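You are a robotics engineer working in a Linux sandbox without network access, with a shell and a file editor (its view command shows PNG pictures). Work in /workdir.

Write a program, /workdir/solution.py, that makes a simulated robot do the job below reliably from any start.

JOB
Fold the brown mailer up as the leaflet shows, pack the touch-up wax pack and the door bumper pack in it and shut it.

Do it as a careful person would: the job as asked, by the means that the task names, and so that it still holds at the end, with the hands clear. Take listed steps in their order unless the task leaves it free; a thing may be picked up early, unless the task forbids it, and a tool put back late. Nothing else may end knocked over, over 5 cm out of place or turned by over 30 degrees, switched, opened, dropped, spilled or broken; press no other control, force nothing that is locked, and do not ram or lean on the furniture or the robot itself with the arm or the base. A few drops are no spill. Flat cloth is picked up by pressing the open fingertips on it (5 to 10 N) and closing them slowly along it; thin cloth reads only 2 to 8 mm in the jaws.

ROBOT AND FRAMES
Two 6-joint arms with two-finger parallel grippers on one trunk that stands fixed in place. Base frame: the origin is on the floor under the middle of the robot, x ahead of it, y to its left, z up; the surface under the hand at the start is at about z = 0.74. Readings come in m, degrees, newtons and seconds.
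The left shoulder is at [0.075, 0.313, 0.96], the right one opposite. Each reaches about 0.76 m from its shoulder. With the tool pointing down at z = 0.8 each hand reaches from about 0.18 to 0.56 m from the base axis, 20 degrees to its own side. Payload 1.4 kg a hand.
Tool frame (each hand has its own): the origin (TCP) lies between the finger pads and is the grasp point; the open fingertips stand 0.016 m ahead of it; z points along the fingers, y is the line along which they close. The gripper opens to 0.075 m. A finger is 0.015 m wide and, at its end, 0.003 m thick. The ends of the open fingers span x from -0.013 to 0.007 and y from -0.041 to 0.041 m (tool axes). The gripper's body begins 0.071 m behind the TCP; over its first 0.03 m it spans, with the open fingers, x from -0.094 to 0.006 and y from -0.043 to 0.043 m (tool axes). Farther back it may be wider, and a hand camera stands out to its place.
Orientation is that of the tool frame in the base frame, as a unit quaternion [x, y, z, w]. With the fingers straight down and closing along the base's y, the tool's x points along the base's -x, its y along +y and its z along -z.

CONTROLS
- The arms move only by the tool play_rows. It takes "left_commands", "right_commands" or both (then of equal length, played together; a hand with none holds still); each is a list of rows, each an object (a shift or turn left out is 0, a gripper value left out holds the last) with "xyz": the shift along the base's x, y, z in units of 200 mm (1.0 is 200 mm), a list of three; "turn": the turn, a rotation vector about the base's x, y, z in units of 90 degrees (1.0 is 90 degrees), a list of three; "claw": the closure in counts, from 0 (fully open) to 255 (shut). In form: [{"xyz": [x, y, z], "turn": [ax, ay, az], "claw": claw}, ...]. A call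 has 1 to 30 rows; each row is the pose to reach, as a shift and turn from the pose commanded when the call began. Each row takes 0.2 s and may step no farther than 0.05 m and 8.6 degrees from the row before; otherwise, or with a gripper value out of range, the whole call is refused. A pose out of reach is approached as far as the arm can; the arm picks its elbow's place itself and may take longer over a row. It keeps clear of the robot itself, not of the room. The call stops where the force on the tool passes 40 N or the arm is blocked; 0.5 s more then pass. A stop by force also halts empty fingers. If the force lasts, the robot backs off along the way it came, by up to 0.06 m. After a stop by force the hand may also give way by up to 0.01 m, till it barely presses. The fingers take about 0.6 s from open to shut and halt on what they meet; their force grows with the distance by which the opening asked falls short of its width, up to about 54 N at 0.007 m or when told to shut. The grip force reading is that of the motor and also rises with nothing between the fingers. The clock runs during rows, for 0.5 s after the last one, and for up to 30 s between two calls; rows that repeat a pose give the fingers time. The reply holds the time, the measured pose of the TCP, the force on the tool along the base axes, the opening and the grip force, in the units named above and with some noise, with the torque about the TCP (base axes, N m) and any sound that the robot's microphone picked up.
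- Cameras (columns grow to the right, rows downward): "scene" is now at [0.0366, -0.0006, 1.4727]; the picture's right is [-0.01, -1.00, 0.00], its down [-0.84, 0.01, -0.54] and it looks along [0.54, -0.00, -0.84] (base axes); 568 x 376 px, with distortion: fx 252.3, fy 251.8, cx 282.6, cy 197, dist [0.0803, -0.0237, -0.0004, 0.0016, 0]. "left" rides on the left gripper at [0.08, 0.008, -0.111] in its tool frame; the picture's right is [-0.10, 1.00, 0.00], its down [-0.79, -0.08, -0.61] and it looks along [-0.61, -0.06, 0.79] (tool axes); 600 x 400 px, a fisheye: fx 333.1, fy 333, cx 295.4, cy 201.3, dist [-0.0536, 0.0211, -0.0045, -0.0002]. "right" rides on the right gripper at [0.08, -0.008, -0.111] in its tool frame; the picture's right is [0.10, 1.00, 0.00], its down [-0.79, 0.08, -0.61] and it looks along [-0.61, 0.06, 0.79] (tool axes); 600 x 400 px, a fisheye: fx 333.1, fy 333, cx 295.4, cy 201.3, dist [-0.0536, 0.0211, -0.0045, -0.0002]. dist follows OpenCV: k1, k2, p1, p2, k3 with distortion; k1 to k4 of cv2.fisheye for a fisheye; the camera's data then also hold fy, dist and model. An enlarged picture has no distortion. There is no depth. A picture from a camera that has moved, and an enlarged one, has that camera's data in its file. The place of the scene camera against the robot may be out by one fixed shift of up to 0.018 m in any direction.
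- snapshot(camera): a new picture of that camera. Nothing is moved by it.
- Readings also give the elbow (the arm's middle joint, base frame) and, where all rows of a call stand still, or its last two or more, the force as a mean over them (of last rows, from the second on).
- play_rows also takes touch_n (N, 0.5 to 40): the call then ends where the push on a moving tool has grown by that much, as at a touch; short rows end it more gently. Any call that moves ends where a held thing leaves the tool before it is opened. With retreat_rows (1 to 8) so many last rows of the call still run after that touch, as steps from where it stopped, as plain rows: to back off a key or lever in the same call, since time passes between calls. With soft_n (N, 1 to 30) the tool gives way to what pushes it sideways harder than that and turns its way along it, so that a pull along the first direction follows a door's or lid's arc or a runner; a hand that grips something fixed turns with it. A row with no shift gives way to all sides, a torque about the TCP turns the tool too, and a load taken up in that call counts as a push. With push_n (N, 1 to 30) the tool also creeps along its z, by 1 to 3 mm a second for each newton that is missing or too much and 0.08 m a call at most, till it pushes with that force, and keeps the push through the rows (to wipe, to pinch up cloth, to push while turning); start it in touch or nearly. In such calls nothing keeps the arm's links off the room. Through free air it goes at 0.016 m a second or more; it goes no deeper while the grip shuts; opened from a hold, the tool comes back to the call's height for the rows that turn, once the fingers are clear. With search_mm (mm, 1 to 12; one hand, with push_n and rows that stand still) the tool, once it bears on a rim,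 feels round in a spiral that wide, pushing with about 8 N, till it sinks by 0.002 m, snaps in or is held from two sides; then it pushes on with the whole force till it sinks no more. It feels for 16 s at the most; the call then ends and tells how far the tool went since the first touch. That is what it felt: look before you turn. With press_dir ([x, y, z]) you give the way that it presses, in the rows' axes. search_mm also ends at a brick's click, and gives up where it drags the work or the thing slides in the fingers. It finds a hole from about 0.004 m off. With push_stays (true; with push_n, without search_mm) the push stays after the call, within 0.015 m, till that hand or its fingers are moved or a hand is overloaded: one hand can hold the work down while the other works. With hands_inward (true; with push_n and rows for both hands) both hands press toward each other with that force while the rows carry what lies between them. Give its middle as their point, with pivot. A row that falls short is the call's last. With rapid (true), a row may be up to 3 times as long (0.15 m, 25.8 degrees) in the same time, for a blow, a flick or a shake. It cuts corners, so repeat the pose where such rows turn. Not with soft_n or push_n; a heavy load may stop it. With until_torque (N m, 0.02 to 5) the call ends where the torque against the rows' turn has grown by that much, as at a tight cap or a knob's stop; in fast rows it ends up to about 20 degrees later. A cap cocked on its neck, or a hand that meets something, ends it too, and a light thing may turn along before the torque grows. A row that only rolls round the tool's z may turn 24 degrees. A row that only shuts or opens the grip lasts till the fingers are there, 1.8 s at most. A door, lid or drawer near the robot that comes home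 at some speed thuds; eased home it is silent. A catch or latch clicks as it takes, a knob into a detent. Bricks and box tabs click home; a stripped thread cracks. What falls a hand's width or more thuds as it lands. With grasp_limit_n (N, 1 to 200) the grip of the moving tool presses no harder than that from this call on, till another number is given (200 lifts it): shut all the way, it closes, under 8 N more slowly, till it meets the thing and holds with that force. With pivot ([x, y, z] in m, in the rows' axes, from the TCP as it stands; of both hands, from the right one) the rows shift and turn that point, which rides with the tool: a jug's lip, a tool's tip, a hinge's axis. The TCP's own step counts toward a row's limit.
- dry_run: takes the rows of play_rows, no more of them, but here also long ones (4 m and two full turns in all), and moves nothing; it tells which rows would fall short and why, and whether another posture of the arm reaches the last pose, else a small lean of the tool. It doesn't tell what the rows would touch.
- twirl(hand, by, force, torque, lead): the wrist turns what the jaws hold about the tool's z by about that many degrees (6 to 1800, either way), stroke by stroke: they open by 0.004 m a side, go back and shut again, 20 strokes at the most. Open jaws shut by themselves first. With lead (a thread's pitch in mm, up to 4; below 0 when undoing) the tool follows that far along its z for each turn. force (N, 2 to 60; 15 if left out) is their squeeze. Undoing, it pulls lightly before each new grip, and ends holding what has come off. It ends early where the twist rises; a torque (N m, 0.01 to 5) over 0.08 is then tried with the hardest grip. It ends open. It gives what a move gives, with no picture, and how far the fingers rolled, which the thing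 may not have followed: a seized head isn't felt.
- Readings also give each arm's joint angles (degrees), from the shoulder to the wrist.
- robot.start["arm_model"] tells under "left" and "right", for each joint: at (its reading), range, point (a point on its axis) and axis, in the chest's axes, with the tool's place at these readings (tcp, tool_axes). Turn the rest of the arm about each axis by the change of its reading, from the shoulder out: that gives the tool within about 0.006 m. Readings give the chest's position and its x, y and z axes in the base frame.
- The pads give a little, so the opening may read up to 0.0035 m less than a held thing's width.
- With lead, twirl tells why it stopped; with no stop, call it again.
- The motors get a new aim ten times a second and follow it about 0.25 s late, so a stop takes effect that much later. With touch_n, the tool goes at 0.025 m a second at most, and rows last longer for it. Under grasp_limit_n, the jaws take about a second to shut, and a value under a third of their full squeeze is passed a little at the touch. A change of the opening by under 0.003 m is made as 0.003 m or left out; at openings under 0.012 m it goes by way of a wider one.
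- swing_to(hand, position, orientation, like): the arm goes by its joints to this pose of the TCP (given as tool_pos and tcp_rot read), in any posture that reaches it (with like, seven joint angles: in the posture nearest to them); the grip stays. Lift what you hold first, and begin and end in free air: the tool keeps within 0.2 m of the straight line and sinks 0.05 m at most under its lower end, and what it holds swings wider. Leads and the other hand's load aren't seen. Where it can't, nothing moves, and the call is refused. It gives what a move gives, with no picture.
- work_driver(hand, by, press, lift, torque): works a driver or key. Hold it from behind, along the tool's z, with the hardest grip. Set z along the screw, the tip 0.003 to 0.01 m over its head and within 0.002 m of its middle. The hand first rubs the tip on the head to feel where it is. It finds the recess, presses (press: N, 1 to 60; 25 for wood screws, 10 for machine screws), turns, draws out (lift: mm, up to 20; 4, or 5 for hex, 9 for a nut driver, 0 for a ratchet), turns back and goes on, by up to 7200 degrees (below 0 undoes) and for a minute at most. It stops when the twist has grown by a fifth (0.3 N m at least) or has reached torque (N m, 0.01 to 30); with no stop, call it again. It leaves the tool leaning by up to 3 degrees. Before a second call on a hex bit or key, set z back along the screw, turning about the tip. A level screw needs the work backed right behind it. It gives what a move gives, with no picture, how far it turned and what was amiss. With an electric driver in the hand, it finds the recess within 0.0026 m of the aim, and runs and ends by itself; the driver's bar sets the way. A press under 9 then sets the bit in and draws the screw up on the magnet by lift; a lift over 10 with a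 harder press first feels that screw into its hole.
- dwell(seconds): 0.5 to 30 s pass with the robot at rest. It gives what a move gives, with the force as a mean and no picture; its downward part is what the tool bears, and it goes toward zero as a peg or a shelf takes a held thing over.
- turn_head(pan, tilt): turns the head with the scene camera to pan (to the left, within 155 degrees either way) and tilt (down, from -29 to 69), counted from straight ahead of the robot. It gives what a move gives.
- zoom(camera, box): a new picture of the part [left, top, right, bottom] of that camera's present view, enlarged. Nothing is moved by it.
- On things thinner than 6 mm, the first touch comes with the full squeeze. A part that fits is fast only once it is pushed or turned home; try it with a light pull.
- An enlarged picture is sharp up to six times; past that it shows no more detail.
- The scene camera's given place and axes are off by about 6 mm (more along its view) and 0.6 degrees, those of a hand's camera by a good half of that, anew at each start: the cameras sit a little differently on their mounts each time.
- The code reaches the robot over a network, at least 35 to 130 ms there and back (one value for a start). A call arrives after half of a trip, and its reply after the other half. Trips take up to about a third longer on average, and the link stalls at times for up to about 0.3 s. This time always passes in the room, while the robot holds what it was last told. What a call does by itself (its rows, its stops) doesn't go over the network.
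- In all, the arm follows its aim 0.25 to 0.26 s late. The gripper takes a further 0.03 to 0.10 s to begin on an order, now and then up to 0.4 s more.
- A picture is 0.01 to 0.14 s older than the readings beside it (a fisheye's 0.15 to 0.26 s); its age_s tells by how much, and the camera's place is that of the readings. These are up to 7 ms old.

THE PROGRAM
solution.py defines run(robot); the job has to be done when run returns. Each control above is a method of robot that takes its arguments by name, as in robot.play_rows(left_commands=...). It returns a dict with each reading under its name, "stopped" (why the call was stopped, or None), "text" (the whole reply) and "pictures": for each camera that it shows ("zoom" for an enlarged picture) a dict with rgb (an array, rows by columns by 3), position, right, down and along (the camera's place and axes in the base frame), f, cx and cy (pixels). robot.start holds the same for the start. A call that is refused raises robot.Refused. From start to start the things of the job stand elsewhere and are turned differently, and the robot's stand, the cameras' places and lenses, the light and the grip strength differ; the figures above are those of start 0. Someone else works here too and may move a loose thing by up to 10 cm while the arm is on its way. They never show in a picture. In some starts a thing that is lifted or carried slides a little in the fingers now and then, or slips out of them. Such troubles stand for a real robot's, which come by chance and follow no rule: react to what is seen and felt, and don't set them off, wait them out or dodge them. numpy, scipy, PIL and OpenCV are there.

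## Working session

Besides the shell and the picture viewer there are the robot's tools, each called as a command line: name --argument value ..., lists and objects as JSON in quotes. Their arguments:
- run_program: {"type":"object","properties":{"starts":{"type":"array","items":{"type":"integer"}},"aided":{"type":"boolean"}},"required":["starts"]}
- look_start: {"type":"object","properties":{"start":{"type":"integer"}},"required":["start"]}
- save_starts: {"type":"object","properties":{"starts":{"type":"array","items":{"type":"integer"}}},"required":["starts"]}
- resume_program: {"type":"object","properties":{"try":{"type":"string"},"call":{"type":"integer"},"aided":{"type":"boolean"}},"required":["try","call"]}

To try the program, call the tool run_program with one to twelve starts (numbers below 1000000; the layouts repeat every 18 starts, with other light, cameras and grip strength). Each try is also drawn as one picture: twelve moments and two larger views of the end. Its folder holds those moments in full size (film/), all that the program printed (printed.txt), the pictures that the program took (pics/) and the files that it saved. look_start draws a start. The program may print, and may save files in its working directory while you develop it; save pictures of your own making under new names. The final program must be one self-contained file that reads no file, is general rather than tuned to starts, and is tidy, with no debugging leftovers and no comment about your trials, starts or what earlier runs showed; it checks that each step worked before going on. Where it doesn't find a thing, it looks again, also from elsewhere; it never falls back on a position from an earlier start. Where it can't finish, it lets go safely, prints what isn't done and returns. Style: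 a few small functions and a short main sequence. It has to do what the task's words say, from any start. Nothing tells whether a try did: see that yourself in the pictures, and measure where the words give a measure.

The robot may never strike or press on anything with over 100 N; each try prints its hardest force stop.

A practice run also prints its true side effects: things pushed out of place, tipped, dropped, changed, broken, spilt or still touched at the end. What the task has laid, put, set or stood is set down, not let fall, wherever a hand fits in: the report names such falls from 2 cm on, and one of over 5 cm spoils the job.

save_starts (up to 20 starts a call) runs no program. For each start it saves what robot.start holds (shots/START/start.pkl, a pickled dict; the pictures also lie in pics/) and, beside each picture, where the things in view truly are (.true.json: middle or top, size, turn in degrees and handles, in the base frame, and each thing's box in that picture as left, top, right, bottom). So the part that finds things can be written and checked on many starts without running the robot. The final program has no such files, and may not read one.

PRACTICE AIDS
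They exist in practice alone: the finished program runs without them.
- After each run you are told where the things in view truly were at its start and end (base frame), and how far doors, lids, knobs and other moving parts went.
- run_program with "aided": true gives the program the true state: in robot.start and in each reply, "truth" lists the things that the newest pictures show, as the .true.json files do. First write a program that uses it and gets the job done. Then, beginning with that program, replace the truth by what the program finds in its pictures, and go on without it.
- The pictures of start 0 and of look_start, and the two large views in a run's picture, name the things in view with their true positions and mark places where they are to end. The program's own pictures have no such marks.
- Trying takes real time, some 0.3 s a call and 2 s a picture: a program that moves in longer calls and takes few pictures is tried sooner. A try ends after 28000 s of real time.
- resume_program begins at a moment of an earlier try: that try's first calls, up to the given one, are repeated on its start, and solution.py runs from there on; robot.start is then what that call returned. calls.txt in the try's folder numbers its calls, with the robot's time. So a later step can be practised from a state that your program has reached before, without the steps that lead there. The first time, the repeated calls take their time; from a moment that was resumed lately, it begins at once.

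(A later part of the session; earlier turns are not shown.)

```bash
cd /workdir && cat src/e_steps.py src/f_fold.py
```

```text
# ---------------------------------------------------------------- moving and holding the mailer

def on_table(shape, point):
    return spin(0, 0, shape["yaw"]) @ point + (shape["x"], shape["y"], TABLE)


def outreach(arm, tip):
    """How far a place is from an arm's shoulder, seen from above."""
    return np.linalg.norm((tip - arm.pivots[0])[:2])


def sliding_spots(rig, target):
    """A spot on the card for each hand: far apart, and in easy reach before and after the slide."""
    def strain(arm, spot):
        places = [on_table(shape, spot) for shape in (rig.shape, target)]
        return max(max(0, 3 * (280 - tip[0]), outreach(arm, tip) - 510, -arm.sign * tip[1]) for tip in places)
    spots = [(0, 195), (0, 125), (30, 125)] + ([(-88, 118), (88, 118), (185, 108)] if rig.shape["back wall"] < 10 else [])
    pairs = [(np.array([*a, CARD]), np.array([b[0], -b[1], CARD])) for a in spots for b in spots]
    best = max(pairs, key=lambda pair: np.linalg.norm(pair[0] - pair[1]) - 5 * sum(map(strain, rig.arms, pair)))
    return dict(zip(rig.arms, best))


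def slide(rig, target):
    """Presses a fingertip on either side of the mailer and slides it to the target x, y and yaw."""
    start, target = rig.shape, {**rig.shape, **target}
    stages = [{name: start[name] + part * (target[name] - start[name]) for name in ("x", "y", "yaw")}
              for part in np.linspace(0, 1, 7)]
    routes = {}
    for arm, spot in sliding_spots(rig, target).items():
        tips = [on_table(stage, spot) for stage in stages]
        pulls = 4 * unit(np.gradient(tips, axis=0)) - 8 * UP
        route = [(tips[0] + 70 * UP, 0 * UP), (tips[0] + 10 * UP, 0 * UP), (tips[0], -8 * UP), *zip(tips, pulls)]
        routes[arm] = [Goal(tip, posture(arm, 15, np.clip((outreach(arm, tip) - 400) / 6, 0, 25), -10), force, 0) for tip, force in route]
    rig.move({arm: route[:1] for arm, route in routes.items()})
    rig.move({arm: route[1:] for arm, route in routes.items()}, 7)
    let_go(rig, *rig.arms)


def let_go(rig, *arms, lift=90):
    """Eases the fingertips' push off where they stand, opens them if they pinch, and draws them back."""
    def route(arm):
        tip, axes, jaws = arm.true_pose()[0], arm.goal.axes, 30 * (arm.width > 1)
        return [Goal(tip, axes, -5 * UP), *[Goal(tip + 2 * UP, axes, jaws=jaws)] * 3, Goal(tip - lift * axes[:, 2], axes)]
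    rig.move({arm: route(arm) for arm in arms}, 12)


def hold(rig, arm, spot, axes, force=(0, 0, -20)):
    """Presses the card to the table with a fingertip."""
    rig.move({arm: [rig.goal((*spot, 110), axes)]})
    rig.move({arm: [rig.goal((*spot, 14), axes)]}, 15)
    rig.move({arm: [rig.goal((*spot, CARD), axes, push) for push in (0 * UP, -8 * UP, force)]}, 4)


def on_flap(rig, name, angle, reach, along, behind=0):
    """In the mailer's frame: the point so far from a flap's crease, along it and behind it, with the flap at an angle."""
    _, hinge, outward, _ = PANELS[name]
    axes, origin = panel_frames({**rig.shape, name: angle, "x": 0, "y": 0, "yaw": 0})[name]
    return origin + axes @ (hinge + reach * outward + along * abs(outward[[1, 0, 2]]) - behind * UP) - TABLE * UP


def pad_goal(rig, point, axes, toward, force=(0, 0, 0), jaws=40):
    """A goal that puts one finger's end at a point, with the other finger toward the given side of it."""
    return rig.goal(point + axes[:, 1] * np.sign(axes[:, 1] @ toward) * jaws / 2, axes, force, abs(jaws))


def pry(rig, arm, name, width, along, axes, force, rise):
    """Lifts a flat flap's edge by the friction of a finger's pad till it stays ajar, then gets the pad under it."""
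    inward, edge = -PANELS[name].outward, on_flap(rig, name, 0, width, along, CARD / 2)

    def pad(point, push=(0, 0, 0)):
        return pad_goal(rig, point, axes, inward, push)

    def missed():
        return (arm.true_pose()[0] - arm.goal.tip) @ spin(0, 0, rig.shape["yaw"])

    def landing(push):
        return [pad(edge - 9 * inward + 10 * UP), pad(edge - 9 * inward, -2.5 * UP), pad(edge, push * inward - 2.5 * UP)]

    def lifted(angle):
        radial, rising = cos(angle) * inward - sin(angle) * UP, sin(angle) * inward + cos(angle) * UP
        return pad(edge + width * (inward - radial) + give * radial, force * (radial + min(0.5, angle / 30) * rising))
    rig.move({arm: [pad(edge - 12 * inward + 70 * UP)]})
    rig.move({arm: [pad(edge - 12 * inward + 12 * UP), pad(edge - 12 * inward - 4 * UP, -4 * UP)]}, 6)
    edge[2] += missed()[2] - 4
    log('pry', name, 'table', edge[2], missed())
    rig.move({arm: landing(force)}, 6)
    start, give = rig.place_of(arm), missed() @ inward
    log('  miss', missed())
    for arc in (3, 10, 20), (28,), (36,), (44,), (52,):
        rig.move({arm: [*map(lifted, arc)]}, 4)
        log('  ', arc[-1], rig.place_of(arm) - start)
        if rig.place_of(arm)[2] - start[2] > rise:
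            break
    rig.call("dwell", seconds=4); show(rig, arm, 'pry')
    rig.move({arm: [pad(edge - 10 * inward + 20 * UP), *landing(2)]}, 6)
    show(rig, arm, 'bite')


def push_goal(rig, name, angle, reach, along, behind, axes, force, jaws=0):
    """A goal that pushes a flap shut: with the closed fingers, or with the pad of the trailing one if they are open."""
    point, beyond = (on_flap(rig, name, angle, reach, along, depth) for depth in (behind, behind - 1))
    return pad_goal(rig, point, axes, -PANELS[name].outward, force * (beyond - point), jaws)


def rim_goal(rig, name, angle, width, along, axes, force, overlap=16):
    """A goal that pushes a flap shut with the pad of one open finger, which reaches so far past the flap's edge."""
    edge, face, beyond = (on_flap(rig, name, angle, width - back, along, depth) for back, depth in ((0, 1.5), (overlap, 1.5), (0, 0.5)))
    point = edge + overlap * axes[:, 2] if axes[:, 2] @ (beyond - edge) < 0 else face
    point[2] = max(point[2], 4)
    return pad_goal(rig, point, axes, -PANELS[name].outward, force * (beyond - edge), 26)


def push_along(rig, arm, route, force, most):
    """Follows goals whose forces are of unit size, pushing as hard as it takes; the holding hand braces against it."""
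    holder, held = rig.other(arm), rig.other(arm).goal
    for goal in route:
        for _ in range(3):
            brace = held._replace(force=held.force - 0.6 * force * goal.force * (1, 1, 0))
            rig.move({arm: [goal._replace(force=force * goal.force)], holder: [brace]}, 8)
            lag, spare = (goal.tip - arm.true_pose()[0]) @ goal.force, most - force
            force = np.clip(force + lag / 4 + most / 20, 0, most)
            show(rig, arm, 'f%.1f' % force)
            if lag < 5 or spare < 0.5:
                break
    return held


def overbend(rig, arm, route, force, most):
    """Follows a route that folds a flap well past square, waits for the crease to take a set, and eases back."""
    held = push_along(rig, arm, route, force, most)
    rig.call("dwell", seconds=8); peek(rig, 'bent', (0, 0, 50), 220)
    back = [goal._replace(force=0 * UP) for goal in route[-2:len(route) // 3:-1]]
    rig.move({arm: back, rig.other(arm): [held]}, 10)


def draw_back(rig, arm, distance=80):
    """Draws the fingers back along their length."""
    rig.move({arm: [arm.goal._replace(tip=arm.goal.tip - distance * arm.goal.axes[:, 2], force=0 * UP)]}, 15)


def enter(rig, arm, goal, distance=80):
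    """Brings the fingers to a goal along their length."""
    rig.move({arm: [goal._replace(tip=goal.tip - distance * goal.axes[:, 2], force=0 * UP)]})
    rig.move({arm: [goal]}, 12)


def hold_floor(rig, arm):
    hold(rig, arm, (-20, arm.sign * 33), posture(arm, 14, 8), -18 * UP)


def wall_grip(rig, arm, height, press=0, jaws=0, pitch=38):
    """A goal with the fingers on either side of a side wall."""
    return rig.goal((-3, arm.sign * 90, height), posture(arm, 0, pitch), press * np.array([0.2, 0, -1]), jaws)


def hold_wall(rig, arm):
    enter(rig, arm, wall_grip(rig, arm, 30, jaws=35))
    rig.move({arm: [wall_grip(rig, arm, 30, press) for press in (0, 0, 0, 0, 0, 16)]}, 8, grasp_limit_n=40)


def hold_side_flap(rig, arm, u):
    hold(rig, arm, (u, arm.sign * 138), posture(arm, 39, -4), -18 * UP)


# ---------------------------------------------------------------- folding the box

def lift_lid(rig):
    """Takes the flat lid by its right wing and lifts it till the back wall stays ajar."""
    left, right, wing = *rig.arms, "right lid wing"

    def grip(angle, jaws=0, force=0):
        rig.shape["back wall"] = angle
        axes = spin(0, -angle, 0) @ posture(right, 38, 15 - 0.55 * angle)
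        return rig.goal(on_flap(rig, wing, 52, 24, 172), axes, force * np.array([-sin(angle), 0, cos(angle)]), jaws)
    hold(rig, left, (175, 55), posture(left, 10, 15), (0, -2, -17))
    pry(rig, right, wing, 53.4, 190, posture(right, 10, 20), 7, 23)
    arc = [push_goal(rig, wing, angle, reach, along, CARD / 2, posture(right, lean, 18), 2.5, 40)
           for angle, reach, along, lean in ((5, 45, 190, 10), (20, 45, 190, 10), (35, 42, 188, 14), (50, 36, 182, 24))]
    rig.move({right: [*arc, grip(0, 12), *[grip(0)] * 4]}, 6, grasp_limit_n=15); show(rig, right, 'pinch'); peek(rig, 'pinch', (90, -60, 50), 170)
    let_go(rig, left)
    hold(rig, left, (-35, 62), posture(left, 38, roll=90), -13 * UP)
    rig.move({right: [grip(angle, 0, 2) for angle in range(12, 97, 12)]}, 8)
    rig.call("dwell", seconds=5); show(rig, right, 'lifted'); peek(rig, 'lifted', (90, -60, 50), 170)
    rig.move({right: [grip(80), grip(65), grip(58), grip(58, 30)]}, 8, grasp_limit_n=200)
    draw_back(rig, right)
    let_go(rig, left)


def bend_back_wall(rig):
    """Gets behind the lid and pushes the back wall over."""
    left, right, ajar = *rig.arms, rig.shape["back wall"]

    def behind(angle, gap, lean, v=-52, force=1):
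        return push_goal(rig, "back wall", angle, 102, v, gap, posture(right, lean, 4), force)
    hold_side_flap(rig, left, -15)
    beside = behind(ajar, 55, 55, -175, 0)
    rig.move({right: [beside._replace(tip=beside.tip + (0, -20, 60)), beside]})
    rig.move({right: [behind(ajar, 55, 55, force=0)]}, 15); show(rig, right, 'under'); peek(rig, 'under', (90, -60, 50), 170)
    route = [behind(*stage) for stage in ((52, 28, 55), (70, 15, 55), (90, 7, 52), (110, 4, 45), (125, 3, 40), (135, 3, 35), (144, 3, 30))
             if stage[0] > ajar]
    overbend(rig, right, route, 1, 3)
    rig.move({right: [behind(70, 20, 55, force=0)]}, 10)
    draw_back(rig, right)
    let_go(rig, left)


def crack_front_wall(rig):
    """Holds the front wall flat and tips the rest up by the right wing, till the crease between them stays ajar."""
    left, right, wing = *rig.arms, "right lid wing"
    crease, back, ajar = on_flap(rig, "front wall", 0, 0, 0), rig.shape["back wall"], min(rig.shape[wing], 35)

    def grip(tilt, jaws=0, force=0, bent=-3):
        rig.shape["back wall"] = back - 0.36 * tilt
        tipped, arm = spin(0, -tilt, 0), on_flap(rig, wing, bent, 26, 182) - crease
        axes = tipped @ spin(0, 90 - rig.shape["back wall"], 0) @ posture(right, 48, 0, 0.6 * bent, 90)
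        return rig.goal(crease + tipped @ arm, axes, force * tipped @ unit(np.cross(arm, (0, 1, 0))), jaws)
    hold(rig, left, (-90, 25), posture(left, 44, 0, 30, 115), -15 * UP)
    enter(rig, right, grip(0, 60, 0, ajar))
    rig.move({right: [grip(0)] * 5}, 8, grasp_limit_n=15); show(rig, right, 'pinch'); peek(rig, 'pinch', (0, 0, 80), 220)
    rig.move({right: [grip(tilt, 0, 1.5) for tilt in range(10, 51, 10)]}, 8)
    rig.call("dwell", seconds=6); show(rig, right, 'tipped'); peek(rig, 'tipped', (0, 0, 80), 220)
    rig.move({right: [grip(38), grip(27)]}, 8)
    let_go(rig, left)
    draw_back(rig, left, 60); peek(rig, 'free', (0, 0, 80), 220)
    rig.move({right: [grip(15), grip(0), grip(0, 40)]}, 8, grasp_limit_n=200)
    draw_back(rig, right)


def bend_front_wall(rig):
    left, right, ajar = *rig.arms, rig.shape["front wall"]

    def behind(angle, force=1):
        return rim_goal(rig, "front wall", angle, 62.4, 20, posture(right, -33 + angle / 12, 37, -90), force)
    hold(rig, left, (22, 64), posture(left, 45, 0, 3, 92), -22 * UP)
    under = behind(ajar - 4, 0)
    rig.move({right: [under._replace(tip=under.tip + (-12, 0, 80))]})
    rig.move({right: [under._replace(tip=under.tip + (-12, 0, 0)), under]}, 10)
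    overbend(rig, right, [behind(angle) for angle in range(35, 146, 11) if angle > ajar], 2, 8)
    draw_back(rig, right)
    let_go(rig, left)


def swing_flap(rig, arm, name, along, posture_at, most):
    """Pushes a small flap of an upright panel from behind till it is well past square."""
    route = [push_goal(rig, name, angle, 42, along, 4, posture_at(angle), 1)
             for angle in np.r_[np.linspace(rig.shape[name] - 18, 70, 5), 90, 110, 130, 146]]
    enter(rig, arm, route[0]._replace(force=0 * UP), 60); show(rig, arm, 'entered')
    overbend(rig, arm, route[1:], 0.5, most)
    draw_back(rig, arm)


def fold_ears(rig, arm):
    """Folds the ears on an arm's side in, while the other arm holds the side flap across from them."""
    def from_behind(angle):
        return posture(arm, 59, 0, np.clip(0.3 * angle - 9, 0, 34), 25 - angle / 6)
    hold_side_flap(rig, rig.other(arm), -8)
    for end, along, posture_at in ("back", 73, from_behind), ("front", -71, lambda _: posture(arm, 47, roll=90)):
        if rig.shape[f"{arm.side} {end} ear"] < 76:
            swing_flap(rig, arm, f"{arm.side} {end} ear", along, posture_at, 3)
    let_go(rig, rig.other(arm))


def side_panels(arm):
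    return [f"{arm.side} {part}" for part in ("outer wall", "wall top", "inner wall")]


def raise_side(rig, arm):
    """Pries the end of a side flap up and lifts it till the outer wall stays half up."""
    outer, top, inner = side_panels(arm)

    def rim(raised, curled, lean):
        rig.shape.update({outer: raised, top: curled / 2})
        return rim_goal(rig, inner, curled / 2, 60.6, 0, posture(arm, lean, 10), 1)
    (hold_floor if arm is rig.right else hold_wall)(rig, rig.other(arm))
    pry(rig, arm, top, 67.4, 0, posture(arm, 10, 10), 5, 38); peek(rig, 'pried', (0, arm.sign * 120, 30), 170)
    overbend(rig, arm, [rim(*stage) for stage in ((3, 22, 20), (15, 28, 30), (30, 33, 30), (45, 37, 30), (60, 40, 30), (75, 42, 30))], 1, 4)
    draw_back(rig, arm)
    let_go(rig, rig.other(arm))


def press_ears(rig, arm):
    """Presses on the top edges of both ears on an arm's side and draws them together, which stands their walls upright."""
    def on_ears(rise, force, slip=0, **walls):
        rig.shape.update(walls)
        ears = [(f"{arm.side} {end} ear", along) for end, along in (("front", -112.6), ("back", 112.6))]
        front, back = (on_flap(rig, ear, rig.shape[ear], 33, along) for ear, along in ears)
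        slant = np.degrees(np.arctan2(back[1] - front[1], back[0] - front[0]))
        tip, axes = (front + back) / 2 + (0, -12 * arm.sign, rise), spin(0, 0, np.clip(slant, -5, 5)) @ posture(arm, 51, 0, 0, -90)
        return rig.goal(tip, axes, -force * UP, min(OPEN, back[0] - front[0] - 4 - slip))
    rig.move({arm: [on_ears(70, 0)]})
    rig.move({arm: [on_ears(14, 0), on_ears(0, 0), on_ears(0, 12)]}, 6); show(rig, arm, 'on ears'); peek(rig, 'on ears', (0, 0, 60), 150)
    rig.move({arm: [on_ears(0, 13, 0, **{"front wall": 90, "back wall": 90})] + [on_ears(0, 13, slip) for slip in (4, 8)]}, 1.5); show(rig, arm, 'drawn')


def click_tabs(rig, arm):
    """Slides the fingers down the double wall that they pinch lightly, which drags the tabs into their slots."""
    for press in range(8, 19, 2):
        height = rig.place_of(arm)[2]
        if not rig.clicks and press < height / 2:
            rig.move({arm: [wall_grip(rig, arm, height, press, None)] * 3}, 4); show(rig, arm, 'slide %d g%.0f' % (press, arm.squeeze))


def roll_side(rig, arm):
    """Rolls the inner wall over with one finger while the other backs the outer wall."""
    outer, top, inner = side_panels(arm)
    holder, raised, curled = rig.other(arm), rig.shape[outer], rig.shape[top] + rig.shape[inner]

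    def behind(raised, curled, lean, jaws=60, reach=41, gap=3.5, force=1):
        rig.shape.update({outer: raised, top: curled / 2})
        return push_goal(rig, inner, curled / 2, reach, -3, gap, posture(arm, lean, 38), force, -jaws)
    (hold_floor if arm is rig.right else hold_wall)(rig, holder)
    enter(rig, arm, behind(raised, curled, 35, gap=18, force=0), 60)
    stages = (55, 35, 35), (70, 45, 32), (82, 56, 29), (88, 70, 26), (89, 86, 23)
    level = [behind(*stage) for stage in stages if stage[0] > raised]
    push_along(rig, arm, level, 1.5, 6); peek(rig, 'level', (0, arm.sign * 40, 60), 150)
    let_go(rig, holder)
    if arm is rig.right:
        press_ears(rig, holder); peek(rig, 'ears', (0, arm.sign * 40, 60), 150)
    route = [behind(90, curled, lean, jaws, 38, 2, 3) for curled, lean, jaws in ((100, 20, 52), (120, 10, 46), (140, 0, 37))]
    rig.move({arm: [goal._replace(force=goal.force * UP) for goal in route]}, 4, grasp_limit_n=200)
    rig.clicks = 0
    for jaws in 8.5, 8, 9, 7.5:
        with suppress(Trouble):
            rig.move({arm: [behind(90, 156, -11, 32, 36, 2, 0)]}, 4); show(rig, arm, 'leaning'); peek(rig, '', (0, arm.sign * 40, 60), 150)
            rig.move({arm: [behind(90, 170, -6, 17, 35, 2, 0), *[wall_grip(rig, arm, 32, 0, jaws)] * 4]}, 2); show(rig, arm, 'upright g%.0f' % arm.squeeze); peek(rig, '', (0, arm.sign * 40, 60), 150)
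            if arm.width < 11.5:
                click_tabs(rig, arm); peek(rig, '', (0, arm.sign * 40, 60), 150)
        let_go(rig, arm, lift=10)
        if rig.clicks:
            break
    else:
        rig.move({arm: [goal._replace(force=0 * UP) for goal in (level + route)[::-1]]}, 8)
    draw_back(rig, arm, 100)
    if arm is rig.right:
        let_go(rig, holder)
    if rig.clicks:
        return {outer: 90, top: 78, inner: 102, "front wall": 88, "back wall": 88}
```

```bash
cd /workdir && cat src/g_pack.py src/h_shut.py src/i_main.py; cat src/dev.py mk.sh x.py xc.py l.sh
```

```text
# ---------------------------------------------------------------- the packs

Pack = namedtuple("Pack", "name length width green")
Place = namedtuple("Place", "middle yaw misfit")
PACKS = Pack("touch-up wax pack", 110, 45, True), Pack("door bumper pack", 85, 52, False)
PACK_HEIGHT = 18.0


def fit_pack(pack, cells, eye, level):
    """The place at which a pack lying on that level best casts the outline of these cells."""
    ways = np.array([(cos(angle), sin(angle)) for angle in range(0, 360, 10)])
    extents, fits = (cells @ ways.T).max(0), []
    middle = np.array([*(cells.max(0) + cells.min(0)) / 2, TABLE + level + PACK_HEIGHT / 2])
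    box = (np.mgrid[:2, :2, :2].reshape(3, 8).T - 0.5) * (pack.length, pack.width, PACK_HEIGHT)
    for yaw in range(0, 180, 2):
        rays = middle + box @ spin(0, 0, yaw).T - eye
        outline = (eye + rays * (middle[2] - eye[2]) / rays[:, 2:])[:, :2]
        shift, misfit = np.linalg.lstsq(ways, extents - (outline @ ways.T).max(0), rcond=None)[:2]
        fits.append(Place(middle + (*shift, 0), yaw, np.sqrt(misfit[0] / len(ways))))
    return min(fits, key=lambda fit: fit.misfit)


def packs_in(view, pack, worst, level=0):
    """The places where a picture seems to show the pack, known by its colour and size; the likeliest first."""
    colours, shown = top_view(view, level + PACK_HEIGHT / 2)
    red, green, blue = np.moveaxis(colours, -1, 0)
    tinted = shown & (np.maximum(green, blue) - red > 0.2) & ((green > blue) == pack.green)
    count, blobs = cv2.connectedComponents(cv2.dilate(np.uint8(tinted), np.ones((5, 5))))
    patches = [np.argwhere(tinted & (blobs == blob)) * TABLE_CELL + TABLE_CORNER for blob in range(1, count)]
    fits = [fit_pack(pack, cells, view.camera.origin, level) for cells in patches if len(cells) > 60]
    log('  pack_in', pack.name, [tuple(fit) for fit in fits])
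    return sorted((fit for fit in fits if fit.misfit < worst), key=lambda fit: fit.misfit)


def hand_view(rig, arm):
    view = View(rig.call("snapshot", camera=arm.side)["pictures"][arm.side])
    tip, axes = arm.true_pose()
    view.camera = Camera(tip + axes @ arm.mount.origin, axes @ arm.mount.axes)
    return view


def find_pack(rig, pack):
    """Looks for a pack on either half of the table and closely at what may be it; then with the hands' cameras."""
    for sign in 1, -1:
        half = scene_view(rig, [(x, sign * y, TABLE) for x in (230, 700) for y in (-60, 540)], 0)
        for rough in packs_in(half, pack, 40)[:3]:
            for place in packs_in(scene_view(rig, [rough.middle + (0, y, 0) for y in (-130, 130)], 0), pack, 7):
                return place
    for arm in rig.arms:
        for x, y in (300, 330), (400, 430), (470, 300):
            rig.move({arm: [Goal(np.array([x, arm.sign * y, 920.0]), DOWN, jaws=OPEN)]})
            for place in packs_in(hand_view(rig, arm), pack, 15):
                return place
        park(rig, arm)
    raise Trouble(f"the {pack.name} is not to be seen")


def grasp_axes(arm, place):
    """Tool axes that close across a pack, tilted along it no more than the reach asks for; and that tilt."""
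    for tilt in range(0, 45, 5):
        for roll in sorted((-arm.sign * place.yaw + turns * 180 for turns in (-1, 0, 1)), key=lambda roll: abs(roll - 25))[:2]:
            axes = posture(arm, roll=roll)
            axes = axes @ spin(0, tilt * np.sign(axes[:, 0] @ (place.middle - arm.pivots[1])), 0)
            if arm.reaches(place.middle, axes):
                return axes, tilt
    raise Trouble("a pack lies out of reach")


def nearer_arm(rig, place):
    return rig.left if place.middle[1] > rig.shape["y"] else rig.right


def holds(arm, pack):
    return arm.jaws == 0 and abs(arm.width - pack.width + 1) < 6


def pick_pack(rig, arm, pack, place):
    """Takes a pack across its width, after a close look; returns the tool's tilt."""
    for _ in range(4):
        axes, tilt = grasp_axes(arm, place)
        rig.move({arm: [Goal(place.middle - 75 * axes[:, 2], axes, jaws=OPEN)]})
        expected, place = place, next(iter(packs_in(hand_view(rig, arm), pack, 25)), None)
        if not place or np.linalg.norm(place.middle - expected.middle) > 130:
            raise Trouble(f"the {pack.name} is no longer there")
        if place.misfit < 7 and np.linalg.norm(place.middle - expected.middle) < 25 and abs(sin(place.yaw - expected.yaw)) < 0.3:
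            break
    else:
        raise Trouble(f"the {pack.name} can't be made out")
    axes, tilt = grasp_axes(arm, place)
    rig.move({arm: [Goal(place.middle + rise * UP, axes, -push * UP) for rise, push in ((30, 0), (0, 0), (-13, 3))]}, 8)
    show(rig, arm, 'table')
    rig.move({arm: [Goal(arm.goal.tip * (1, 1, 0) + (arm.true_pose()[0][2] + 6) * UP, axes)] * 3}, 8)
    rig.move({arm: [arm.goal._replace(jaws=0)] * 6}, grasp_limit_n=12); show(rig, arm, 'closed g%.0f' % arm.squeeze)
    carry_pack(rig, arm, pack, [arm.goal._replace(tip=arm.goal.tip + 16 * UP)], 10)
    return tilt


def carry_pack(rig, arm, pack, route, pace):
    rig.move({arm: route}, pace); show(rig, arm, 'carried g%.0f' % arm.squeeze)
    if not holds(arm, pack):
        raise Trouble(f"the {pack.name} is not in the fingers")


def release_pack(rig, arm, pack):
    rig.move({arm: [arm.goal._replace(force=0 * UP, jaws=pack.width + 8)] * 4}, grasp_limit_n=200)


def lay_aside(rig, arm, pack):
    """Sets the pack in the hand down on a spot in easy reach and clear of the card."""
    def merit(spot):
        clearance = np.linalg.norm(card - spot, axis=1).min()
        return 100 * arm.reaches(spot, held.axes) + min(clearance, 90) - 0.2 * np.linalg.norm(spot[:2] - (420, arm.sign * 370))
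    card, held = placed_marks(rig.shape, rig.overview.camera.origin).points, arm.goal
    spot = max((np.array([x, arm.sign * y, TABLE]) for x in (380, 420, 460) for y in (370, 410, 450)), key=merit)
    carry_pack(rig, arm, pack, [Goal(spot + (held.tip[2] - TABLE) * UP, held.axes)], 15)
    rig.move({arm: [Goal(spot + 12 * UP, held.axes), Goal(spot + 4 * UP, held.axes, -2 * UP)]}, 6)
    release_pack(rig, arm, pack)
    draw_back(rig, arm)


def put_in_box(rig, arm, pack, level):
    """Lowers the pack between the lid and the front wall onto that level."""
    def inside(u, v, height, pitch, press=0, jaws=None):
        return rig.goal((u, arm.sign * v, height), posture(arm, 0, pitch, 0, 90), -press * UP, jaws)
    carry_pack(rig, arm, pack, [inside(-5, 260, 30, 16)], 20)
    carry_pack(rig, arm, pack, [inside(-5, 200, 100, 16), inside(-5, 8, 100, 16)], 20); peek(rig, 'over', (0, 0, 60), 170)
    rig.move({arm: [inside(0, 8, 62, 15), inside(6, 8, level + 28, 12), inside(9, 8, level + 12, 10), inside(9, 8, level + 9, 10, 2)]}, 6)
    show(rig, arm, 'down'); peek(rig, 'down', (0, 0, 60), 170)
    release_pack(rig, arm, pack); show(rig, arm, 'open')
    rig.move({arm: [inside(5, 8, level + 35, 12), inside(-3, 8, 100, 16)]}, 8)
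    rig.move({arm: [inside(-10, 200, 150, 16)]})


def clear_pack(rig, pack, place):
    arm = nearer_arm(rig, place)
    pick_pack(rig, arm, pack, place)
    lay_aside(rig, arm, pack)


def stow_pack(rig, pack, level):
    """Puts a pack in the box, or, if it lies too far off for an upright grasp, nearer by."""
    place = find_pack(rig, pack)
    arm = nearer_arm(rig, place)
    if pick_pack(rig, arm, pack, place) > 10:
        lay_aside(rig, arm, pack)
    else:
        put_in_box(rig, arm, pack, level)


def lies_in_box(rig, pack, level):
    for place in packs_in(shape_view(rig, [rig.shape], 0), pack, 9, level):
        u, v, _ = (place.middle - on_table(rig.shape, 0 * UP)) @ spin(0, 0, rig.shape["yaw"])
        log('  in box', u, v, place.yaw - rig.shape['yaw'])
        return abs(u - 8) < 16 and abs(v) < 24
    return False


# ---------------------------------------------------------------- shutting the box

def carry_box(rig, target):
    """Pinches the front wall and slides the box to the target x, y and yaw."""
    def grip(jaws=0):
        return rig.goal(on_flap(rig, "front wall", 90, 42, -22), posture(rig.right, 38, 0, 0, 90), jaws=jaws)
    start, route = rig.shape, []
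    enter(rig, rig.right, grip(32))
    rig.move({rig.right: [grip()] * 6}, grasp_limit_n=30)
    for part in np.linspace(0, 1, 5):
        rig.shape = {**start, **{name: start[name] + part * (target[name] - start[name]) for name in target}}
        route.append(grip())
    rig.move({rig.right: route}, 8)
    let_go(rig, rig.right)


def tuck_grip(rig, arm, angle=0, press=0, jaws=0):
    """A goal with the fingers on either side of the tuck flap, bent to an angle."""
    axes = spin(0, -angle, 0) @ posture(arm, 42, 0, 0, 90)
    return rig.goal(on_flap(rig, "tuck flap", angle, 30, arm.sign * 24), axes, press * np.array([0.15 * sin(angle), 0, -1]), jaws)


def hold_tuck(rig, arm):
    enter(rig, arm, tuck_grip(rig, arm, jaws=45))
    rig.move({arm: [tuck_grip(rig, arm)] * 6}, grasp_limit_n=30)
    rig.move({arm: [tuck_grip(rig, arm, 0, 7)]}, 8); show(rig, arm, 'tuck held')


def fold_wing(rig, arm):
    hold_tuck(rig, rig.other(arm))
    swing_flap(rig, arm, f"{arm.side} lid wing", 185, lambda _: posture(arm, 55, 0, 10, 110), 4)
    let_go(rig, rig.other(arm))


def fold_tuck(rig, arm):
    hold_tuck(rig, arm)
    rig.move({arm: [tuck_grip(rig, arm, angle, 6) for angle in np.linspace(13, 80, 6)]}, 8); show(rig, arm, 'twisted')
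    rig.call("dwell", seconds=8); peek(rig, 'twisted', (30, 0, 120), 200)
    rig.move({arm: [tuck_grip(rig, arm, angle, press) for angle, press in ((62, 3), (48, 0))]}, 8)
    let_go(rig, arm)


def corner_goal(rig, point, toward, pitch, jaws, lid, along, across):
    """A goal that puts one open finger of the right hand at a point and pushes along the lid and across it."""
    axes = spin(0, -pitch, 0) @ posture(rig.right, 42 - pitch / 2, 0, 0, 90)
    force = spin(0, -lid, 0) @ (-across, 0, -along)
    return pad_goal(rig, point + spin(0, -pitch, 0) @ (0, 0, 3.5), axes, (toward, 0, 0), force, jaws)


def astride(rig, lid, tuck, along=0, across=0, gap=0):
    """A goal with one fingertip on the tuck flap and the other on the lid."""
    rig.shape["lid"] = lid
    front, rear = on_flap(rig, "tuck flap", tuck, 37, 0, 2.5 + gap), on_flap(rig, "lid", lid, 74, 0, 2.5)
    pitch = max(6, np.degrees(np.arctan2(*(rear - front)[[2, 0]])) - 5)
    return corner_goal(rig, front, 1, pitch, min(64, np.linalg.norm(rear - front)), lid, along, across)


def on_lid(rig, lid, pitch, jaws, along, across):
    return corner_goal(rig, on_flap(rig, "lid", lid, 74, 0, 2.5), -1, pitch, jaws, lid, along, across)


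def shut_lid(rig):
    """Takes the corner of lid and tuck flap between the fingers and steers it in, while the other hand backs the box."""
    def steer(goals, lead):
        rig.move({right: [goal._replace(tip=goal.tip + lead) for goal in goals],
                  left: [backing._replace(force=-0.5 * goal.force * (1, 1, 0)) for goal in goals]}, 12)
        show(rig, right, 'steer'); peek(rig, '', (0, 0, 90), 190)
        return np.clip(lead + 0.7 * (goals[-1].tip - right.true_pose()[0]), -15, 15)
    left, right = rig.arms
    lid, rest = rig.shape["lid"], rig.shape["tuck flap"]
    backing = rig.goal((63, 2, 46), posture(left, 58, 0, -26, 10))
    rig.move({left: [backing._replace(tip=backing.tip + (-20, 150, 90))]})
    rig.move({left: [backing._replace(tip=backing.tip + (9, 0, 0)), backing]}, 12)
    enter(rig, right, astride(rig, lid, rest, gap=6), 50)
    stages = (max(lid, 20), rest + 3, 0.5, 0.4), (38, rest + 10, 1.2, 0.5), (46, rest + 22, 2.4, 0.2), (48, 92, 4.6, -0.2)
    lead = steer([astride(rig, *stage) for stage in stages], np.zeros(3))
    for stage in (50, 105, 5, 0.4), (53, 111, 5, 1), (59, 112, 5, 1.2), (65, 111, 5, 1.4), (71, 109, 4.5, 1.6):
        lead = steer([astride(rig, *stage)], lead)
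    for stage in (74, 28, 48, 3, 2.4), (77, 14, 54, 0, 3), (84, 10, 56, 0, 3), (92, 10, 56, 0, 7):
        lead = 0.6 * lead
        steer([on_lid(rig, *stage)], lead)
    rig.call("dwell", seconds=10)
    rig.move({right: [Goal(right.true_pose()[0] + rise * UP, right.goal.axes) for rise in (3, 60)]}, 8)
    draw_back(rig, left)


# ---------------------------------------------------------------- the job

TRIES = 4
Stand = namedtuple("Stand", "x y yaw slack")
FOR_TIPPING = Stand(410, 0, -9, (12, 25, 5))
FOR_FRONT_WALL = Stand(413, 0, -4, (11, 25, 9))
FOR_EARS = Stand(402, 0, -3, (14, 25, 6))
FOR_SIDES = Stand(404, 0, -4, (16, 30, 6))
FOR_FLAPS = Stand(384, 0, 0, (12, 25, 6))
FOR_SHUTTING = Stand(370, 10, 15, (10, 20, 5))


def back_off(rig):
    """Lets go of whatever the hands hold or press, setting a pack down first."""
    for arm in sorted(rig.arms, key=lambda arm: -arm.true_pose()[0][2]):
        for _ in range(3):
            with suppress(Trouble):
                for pack in PACKS:
                    if holds(arm, pack):
                        draw_back(rig, arm)
                        lay_aside(rig, arm, pack)
                if arm.true_pose()[0][2] < TABLE + 200 or abs(arm.true_pose()[0][1]) < 300:
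                    let_go(rig, arm)
                break


def attempt(rig, action, *arguments):
    """Runs an action, which may use the shape as it likes, and backs off if it fails."""
    before = dict(rig.shape)
    try:
        mark(rig, action, arguments)
        return action(rig, *arguments)
    except Trouble as trouble:
        print(f"{action.__name__}: {trouble}"); log('TROUBLE', trouble)
        back_off(rig)
    finally:
        rig.shape = before


def bring_to(rig, stand):
    """Moves the mailer till it is near the x, y and yaw at which the next step is in reach."""
    target = dict(zip(("x", "y", "yaw"), stand))
    for _ in range(2 * TRIES):
        misses = np.array([target[name] - rig.shape[name] for name in target])
        if (abs(misses) < stand.slack).all():
            return
        attempt(rig, carry_box if rig.shape["front wall"] > 60 else slide, target)
        ways = [dict(zip(target, stand[:3] - short * misses)) for short in (0.1, 0.4, 1)]
        survey(rig, ways, slip=12)
    raise Trouble("the mailer won't be moved into reach")


def fold(rig, action, arms, stand, creases, failures=()):
    """Repeats an action till its creases are seen bent far enough. Each crease has its least and its usual angle."""
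    for tries in range(TRIES + 1):
        if all(rig.shape[name] >= least for name, (least, _) in creases.items()):
            return
        if tries < TRIES:
            bring_to(rig, stand)
            certain = attempt(rig, action, *arms)
            if certain:
                survey(rig, [certain])
            else:
                survey(rig, [{name: usual for name, (_, usual) in creases.items()}, *failures, {}], creases)
    raise Trouble(f"the {[*creases][0]} stays unfolded")


def clear_table(rig):
    """Moves the packs that lie where the side flaps will be."""
    for pack in PACKS:
        for _ in range(TRIES):
            place = find_pack(rig, pack)
            if abs(place.middle[1]) - (pack.length * abs(sin(place.yaw)) + pack.width * abs(cos(place.yaw))) / 2 > 265:
                break
            attempt(rig, clear_pack, pack, place)
            survey(rig)


def fold_box(rig):
    if not hasattr(rig, 'near'): rig.near = np.clip(placed_marks(rig.shape, rig.overview.camera.origin).points[:, 0].max() - 270, 295, 350), 0, 0
    near = Stand(*rig.near, (15, 25, 7))
    fold(rig, lift_lid, (), near, {"back wall": (22, 37), "right lid wing": (-9, 30)}, [{"right lid wing": 20}])
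    fold(rig, bend_back_wall, (), near, {"back wall": (62, 79), "right lid wing": (-9, 30)})
    fold(rig, crack_front_wall, (), FOR_TIPPING, {"front wall": (17, 25), "back wall": (0, 75), "right lid wing": (-9, 13)})
    fold(rig, bend_front_wall, (), FOR_FRONT_WALL, {"front wall": (68, 83)})
    for arm in rig.right, rig.left:
        ears = {f"{arm.side} front ear": (70, 90), f"{arm.side} back ear": (70, 85)}
        fold(rig, fold_ears, [arm], FOR_EARS, ears)
    for arm in rig.right, rig.left:
        outer, top, inner = side_panels(arm)
        fold(rig, raise_side, [arm], FOR_SIDES, {outer: (32, 46), top: (-9, 8)}, [{top: 20}])
        fold(rig, roll_side, [arm], FOR_SIDES, {inner: (95, 47), top: (-9, 54), outer: (0, 51)}, [{inner: 5, top: 45, outer: 51}])


def fill_box(rig):
    for layer, pack in enumerate(PACKS):
        if pack.name in rig.packed: continue
        level = CARD + layer * PACK_HEIGHT
        for _ in range(TRIES + 1):
            bring_to(rig, FOR_FLAPS)
            attempt(rig, stow_pack, pack, level)
            survey(rig)
            if lies_in_box(rig, pack, level):
                rig.packed.append(pack.name)
                break
        else:
            raise Trouble(f"the {pack.name} is not in the box")


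def shut_box(rig):
    if rig.shape['tuck flap'] < 35:
      for arm in rig.arms:
        fold(rig, fold_wing, [arm], FOR_FLAPS, {f"{arm.side} lid wing": (85, 90)})
    fold(rig, fold_tuck, [rig.right], FOR_FLAPS, {"tuck flap": (30, 46)})
    ajar = [{"lid": lid, "tuck flap": tuck} for lid, tuck in ((70, 103), (50, 64), (35, 64), (20, 64))]
    fold(rig, shut_lid, (), FOR_SHUTTING, {"lid": (86, 91), "tuck flap": (0, 88)}, ajar)


def run(robot):
    rig = Rig(robot)
    try:
        calibrate(rig)
        clear_table(rig)
        fold_box(rig)
        fill_box(rig)
        shut_box(rig)
        print("The mailer is folded, packed and shut.")
    except (Trouble, robot.Refused) as trouble:
        print(f"The job is not done: {trouble}.")
        back_off(rig)


# ================================================================ DEV
import pickle, base64, traceback, time
SHORT={'front wall':'F','back wall':'B','left front ear':'lfe','right front ear':'rfe','left back ear':'lbe','right back ear':'rbe','left outer wall':'lo','left wall top':'lt','left inner wall':'li','right outer wall':'ro','right wall top':'rt','right inner wall':'ri','lid':'L','left lid wing':'lw','right lid wing':'rw','tuck flap':'T'}
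FINE=()
LOG=open('log.txt','w'); REC=[]; PICS=[]
def fmt(x,n=0):
    if isinstance(x,(np.ndarray,list,tuple)): return ' '.join(fmt(v,n) for v in x)
    if isinstance(x,(float,np.floating)): return '%.*f'%(n,x)
    return str(x)
def log(*a,n=1): print(*[fmt(x,n) for x in a],file=LOG,flush=True)
_call=Rig.call
def call(rig,name,**k):
    r=_call(rig,name,**k); rig.n=getattr(rig,'n',0)+1
    extra=[l for l in r['text'].split('\n') if l.strip() and not l.startswith(('left_','right_','time','chest','head','taken')) and 'joints allow' not in l and 'its own' not in l and 'stops so far' not in l]
    if r['stopped'] or extra: log(rig.n,name,r['stopped'],str(extra)[-260:])
    if r.get('truth') and r.get('pictures'): rig.truth={t['name']:t for t in r['truth']}
    if name in('play_rows','dwell'):
        rig.last={k:v for k,v in r.items() if k not in('text','truth','pictures')}
        REC.append(dict(n=rig.n,r=rig.last,arms={a.side:dict(q=a.joints,aim=a.aim,drift=a.drift,cmd=tuple(a.command)[:2],goal=tuple(a.goal)) for a in rig.arms if a.side+'_commands' in k}))
    return r
Rig.call=call
def true_shape(rig):
    T=getattr(rig,'truth',{}); m=T.get('brown mailer'); s={k:T['brown mailer '+k]['now'] for k in SHORT if 'brown mailer '+k in T}
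    if m: s.update(x=m['centre'][0]*1e3,y=m['centre'][1]*1e3,yaw=(m['yaw']+270)%360-180,tilt=m['tilt'],z=m['centre'][2]*1e3)
    def slope(*names):
        for n in names:
            t=T.get('brown mailer '+n)
            if t and m:
                a=np.array(t['axis'])*(1 if n.startswith('left') else -1)*(-1 if 'front' in n else 1); u=spin(0,0,s['yaw'])@(-1 if 'front' in n else 1,0,0)
                return float(np.degrees(np.arctan2(a[2],a@u)))
    for k,names in ('back wall',('left back ear','right back ear')),('front wall',('left front ear','right front ear')):
        if k not in s and slope(*names) is not None: s[k]=slope(*names)
    w=slope('left lid wing','right lid wing')
    if 'lid' not in s and w is not None and 'back wall' in s: s['lid']=(w-s['back wall']+90)%360-90
    return s
def tlog(rig,tag=''):
    s=true_shape(rig)
    log(rig.n,tag,'TRUE',[s.get(k,'?') for k in('x','y','yaw')],'tilt %s z %s'%(s['tilt'],s['z']) if s.get('tilt') or s.get('z',0)>742.5 else '',' '.join(('%s=%.1f' if v in FINE else '%s=%.0f')%(v,s[k]) for k,v in SHORT.items() if abs(s.get(k,0))>=1),n=0)
def peek(rig,tag='',at=(0,0,30),half=130):
    c=rig.goal(np.array(at,float),DOWN).tip
    v=scene_view(rig,[c+(0,half,0),c-(0,half,0)],0); tlog(rig,tag); PICS.append((rig.n,tag,dict(rig.shape),true_shape(rig),tuple(v.camera))); return v
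def show(rig,arm,tag=''):
    Y=spin(0,0,rig.shape['yaw']); t,R=arm.true_pose()
    log(rig.n,tag,arm.side[0],'tip',fmt(rig.place_of(arm),1),'err',fmt((t-arm.goal.tip)@Y,1),'rot',fmt(turn_between(arm.goal.axes,R)@Y,1),'F',fmt(np.array(rig.last[arm.side+'_force'])@Y),'w',fmt(arm.width,1))
def follow(rig):
    """take the mailer's pose from the truth, as a change since calibration"""
    s=true_shape(rig); a,b=rig.anchor; d=b['yaw']-a['yaw']; p=spin(0,0,d)@[s['x']-a['x'],s['y']-a['y'],0]
    rig.shape.update(x=b['x']+p[0],y=b['y']+p[1],yaw=s['yaw']+d)
def save(rig,name):
    d={k:v for k,v in rig.__dict__.items() if k!='robot'}
    o=rig.overview; d['overview']=({k:v for k,v in o.picture.items() if k!='rgb'},o.colours.shape,tuple(o.camera))
    d['arms']=[{**a.__dict__,'mount':tuple(a.mount),'goal':tuple(a.goal),'command':tuple(a.command)} for a in rig.arms]; del d['left'],d['right']
    pickle.dump(d,open('ck_%s.pkl'%name,'wb')); log('==',name)
def load(robot,blob):
    d=pickle.loads(base64.b64decode(blob)); rig=Rig.__new__(Rig); rig.clicks=0; rig.__dict__.update(d); rig.robot=robot; arms=[]
    for s in d['arms']:
        a=Arm.__new__(Arm); a.__dict__.update(s); a.goal=Goal(*s['goal']); a.jaws=s.get('jaws',30); a.command=Goal(*s['command']); a.mount=Camera(*s.get('mount',(0,0))); arms.append(a)
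    rig.arms=rig.left,rig.right=tuple(arms); p,sh,cam=d['overview']
    rig.overview=View({**p,'rgb':np.zeros(sh,np.uint8)}); rig.overview.camera=Camera(*cam); return rig
def run(robot):
    rig=load(robot,CHECKPOINT) if CHECKPOINT else Rig(robot)
    try: experiment(rig)
    except Exception: log(traceback.format_exc()[-700:])
    pickle.dump((REC,PICS),open('rec.pkl','wb'))
#!/bin/bash
# ./mk.sh [checkpoint file]
cd /workdir; cat src/[a-i]_*.py > core.py
{ cat core.py src/dev.py xc.py x.py; if [ -n "$1" ]; then echo "CHECKPOINT='$(base64 -w0 $1)'"; else echo "CHECKPOINT=None"; fi; } > solution.py
python3 -m py_compile solution.py
STOP='raise_side'; PEEK=True; FINE=('F','B','rt','ri','ro')
def experiment(rig):
    for a in rig.arms: a.read(rig.robot.start); a.restart()
    peek(rig); follow(rig); rig.shape.update({'front wall':90,'back wall':90}); arm=rig.right; rig.clicks=0
    for N,P in (20,14),(20,20):
        enter(rig,arm,wall_grip(rig,arm,42,jaws=30,pitch=46),60)
        rig.move({arm:[wall_grip(rig,arm,42,pitch=46)]*6},grasp_limit_n=N); show(rig,arm,'closed g%.0f'%arm.squeeze); peek(rig)
        rig.move({arm:[wall_grip(rig,arm,42,P,pitch=46)]},4); show(rig,arm,'pressed g%.0f'%arm.squeeze); peek(rig)
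        for k in range(4):
            rig.move({arm:[wall_grip(rig,arm,rig.place_of(arm)[2]+1,P,pitch=(34,46)[k%2])]},6); show(rig,arm,'twist g%.0f'%arm.squeeze); peek(rig)
            if rig.clicks: break
        let_go(rig,arm,lift=20); peek(rig)
        if rig.clicks: break
_survey=survey
def diffs(rig):
    s=true_shape(rig); out=''
    if 'x' in s and hasattr(rig,'anchor'):
        keep=dict(rig.shape); follow(rig); t=rig.shape; rig.shape=keep
        out='d(%+.0f %+.0f %+.1f)'%tuple(keep[k]-t[k] for k in('x','y','yaw'))+(' tilt%s'%s['tilt'] if s['tilt']>1 else '')
    for k,v in SHORT.items():
        a,b=rig.shape[k],s.get(k)
        if abs(a)>=1 or abs(b or 0)>=1: out+=' %s=%.0f'%(v,a)+('' if b is None else '/%.0f'%b if abs(a-b)>3 else '.')
    return '%.0f %.0f %.0f '%tuple(rig.shape[k] for k in('x','y','yaw'))+out
_shape_view=shape_view
def shape_view(rig,*a):
    rig.lastview=_shape_view(rig,*a); return rig.lastview
def survey(rig,outcomes=({},),worked=(),slip=7):
    before=dict(rig.shape); t=time.process_time()
    try: _survey(rig,outcomes,worked,slip)
    finally:
        v=rig.__dict__.pop('lastview',rig.overview)
        log(rig.n,'SV',diffs(rig),'ag',fmt(rig.__dict__.pop('agree',[]),2))
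        pickle.dump(dict(picture=v.picture,camera=tuple(v.camera),before=before,shape=dict(rig.shape),outcomes=outcomes,worked=list(worked),slip=slip,truth=true_shape(rig)),open('sv_%03d.pkl'%rig.n,'wb'))
def mark(rig,action,arguments):
    name=action.__name__+''.join('_'+(a.side[0] if isinstance(a,Arm) else a.name[0]) for a in arguments if isinstance(a,(Arm,Pack)))
    if action.__name__==STOP: raise SystemExit
    rig.__dict__.pop('lastview',0); save(rig,'%03d_%s'%(rig.n,name))
if_peek=peek
def peek(*a,**k):
    if PEEK: return if_peek(*a,**k)
def whole(rig):
    try:
        if not hasattr(rig,'anchor'):
            calibrate(rig); rig.anchor=(true_shape(rig),dict(rig.shape)); rig.packed=[]; tlog(rig,'cal')
        if not hasattr(rig,'near'): clear_table(rig)
        fold_box(rig); fill_box(rig); shut_box(rig); log('DONE')
    except Trouble as t:
        log('GAVE UP',t); back_off(rig)
    except SystemExit: log('STOPPED')
#!/bin/bash
# ./l.sh [n last runs | run numbers] ; G=regex filters
cd /workdir; if [ "${#1}" -ge 3 ]; then rs=$(for a in $@; do ls -d runs/${a}_*; done); else rs=$(ls -d runs/* | sort -t/ -k2 -n | tail -${1:-1}); fi
for r in $rs; do echo "#### $r"; grep -E "${G:-.}" $r/log.txt | sed 's/ rot [^F]*F/ F/' | sed -E "s/ lo=90\S* lt=[78]\S* li=10\S* ro=90\S* rt=[78]\S* ri=10\S*//" | cut -c1-${W:-170} | tail -${T:-200}; done
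```

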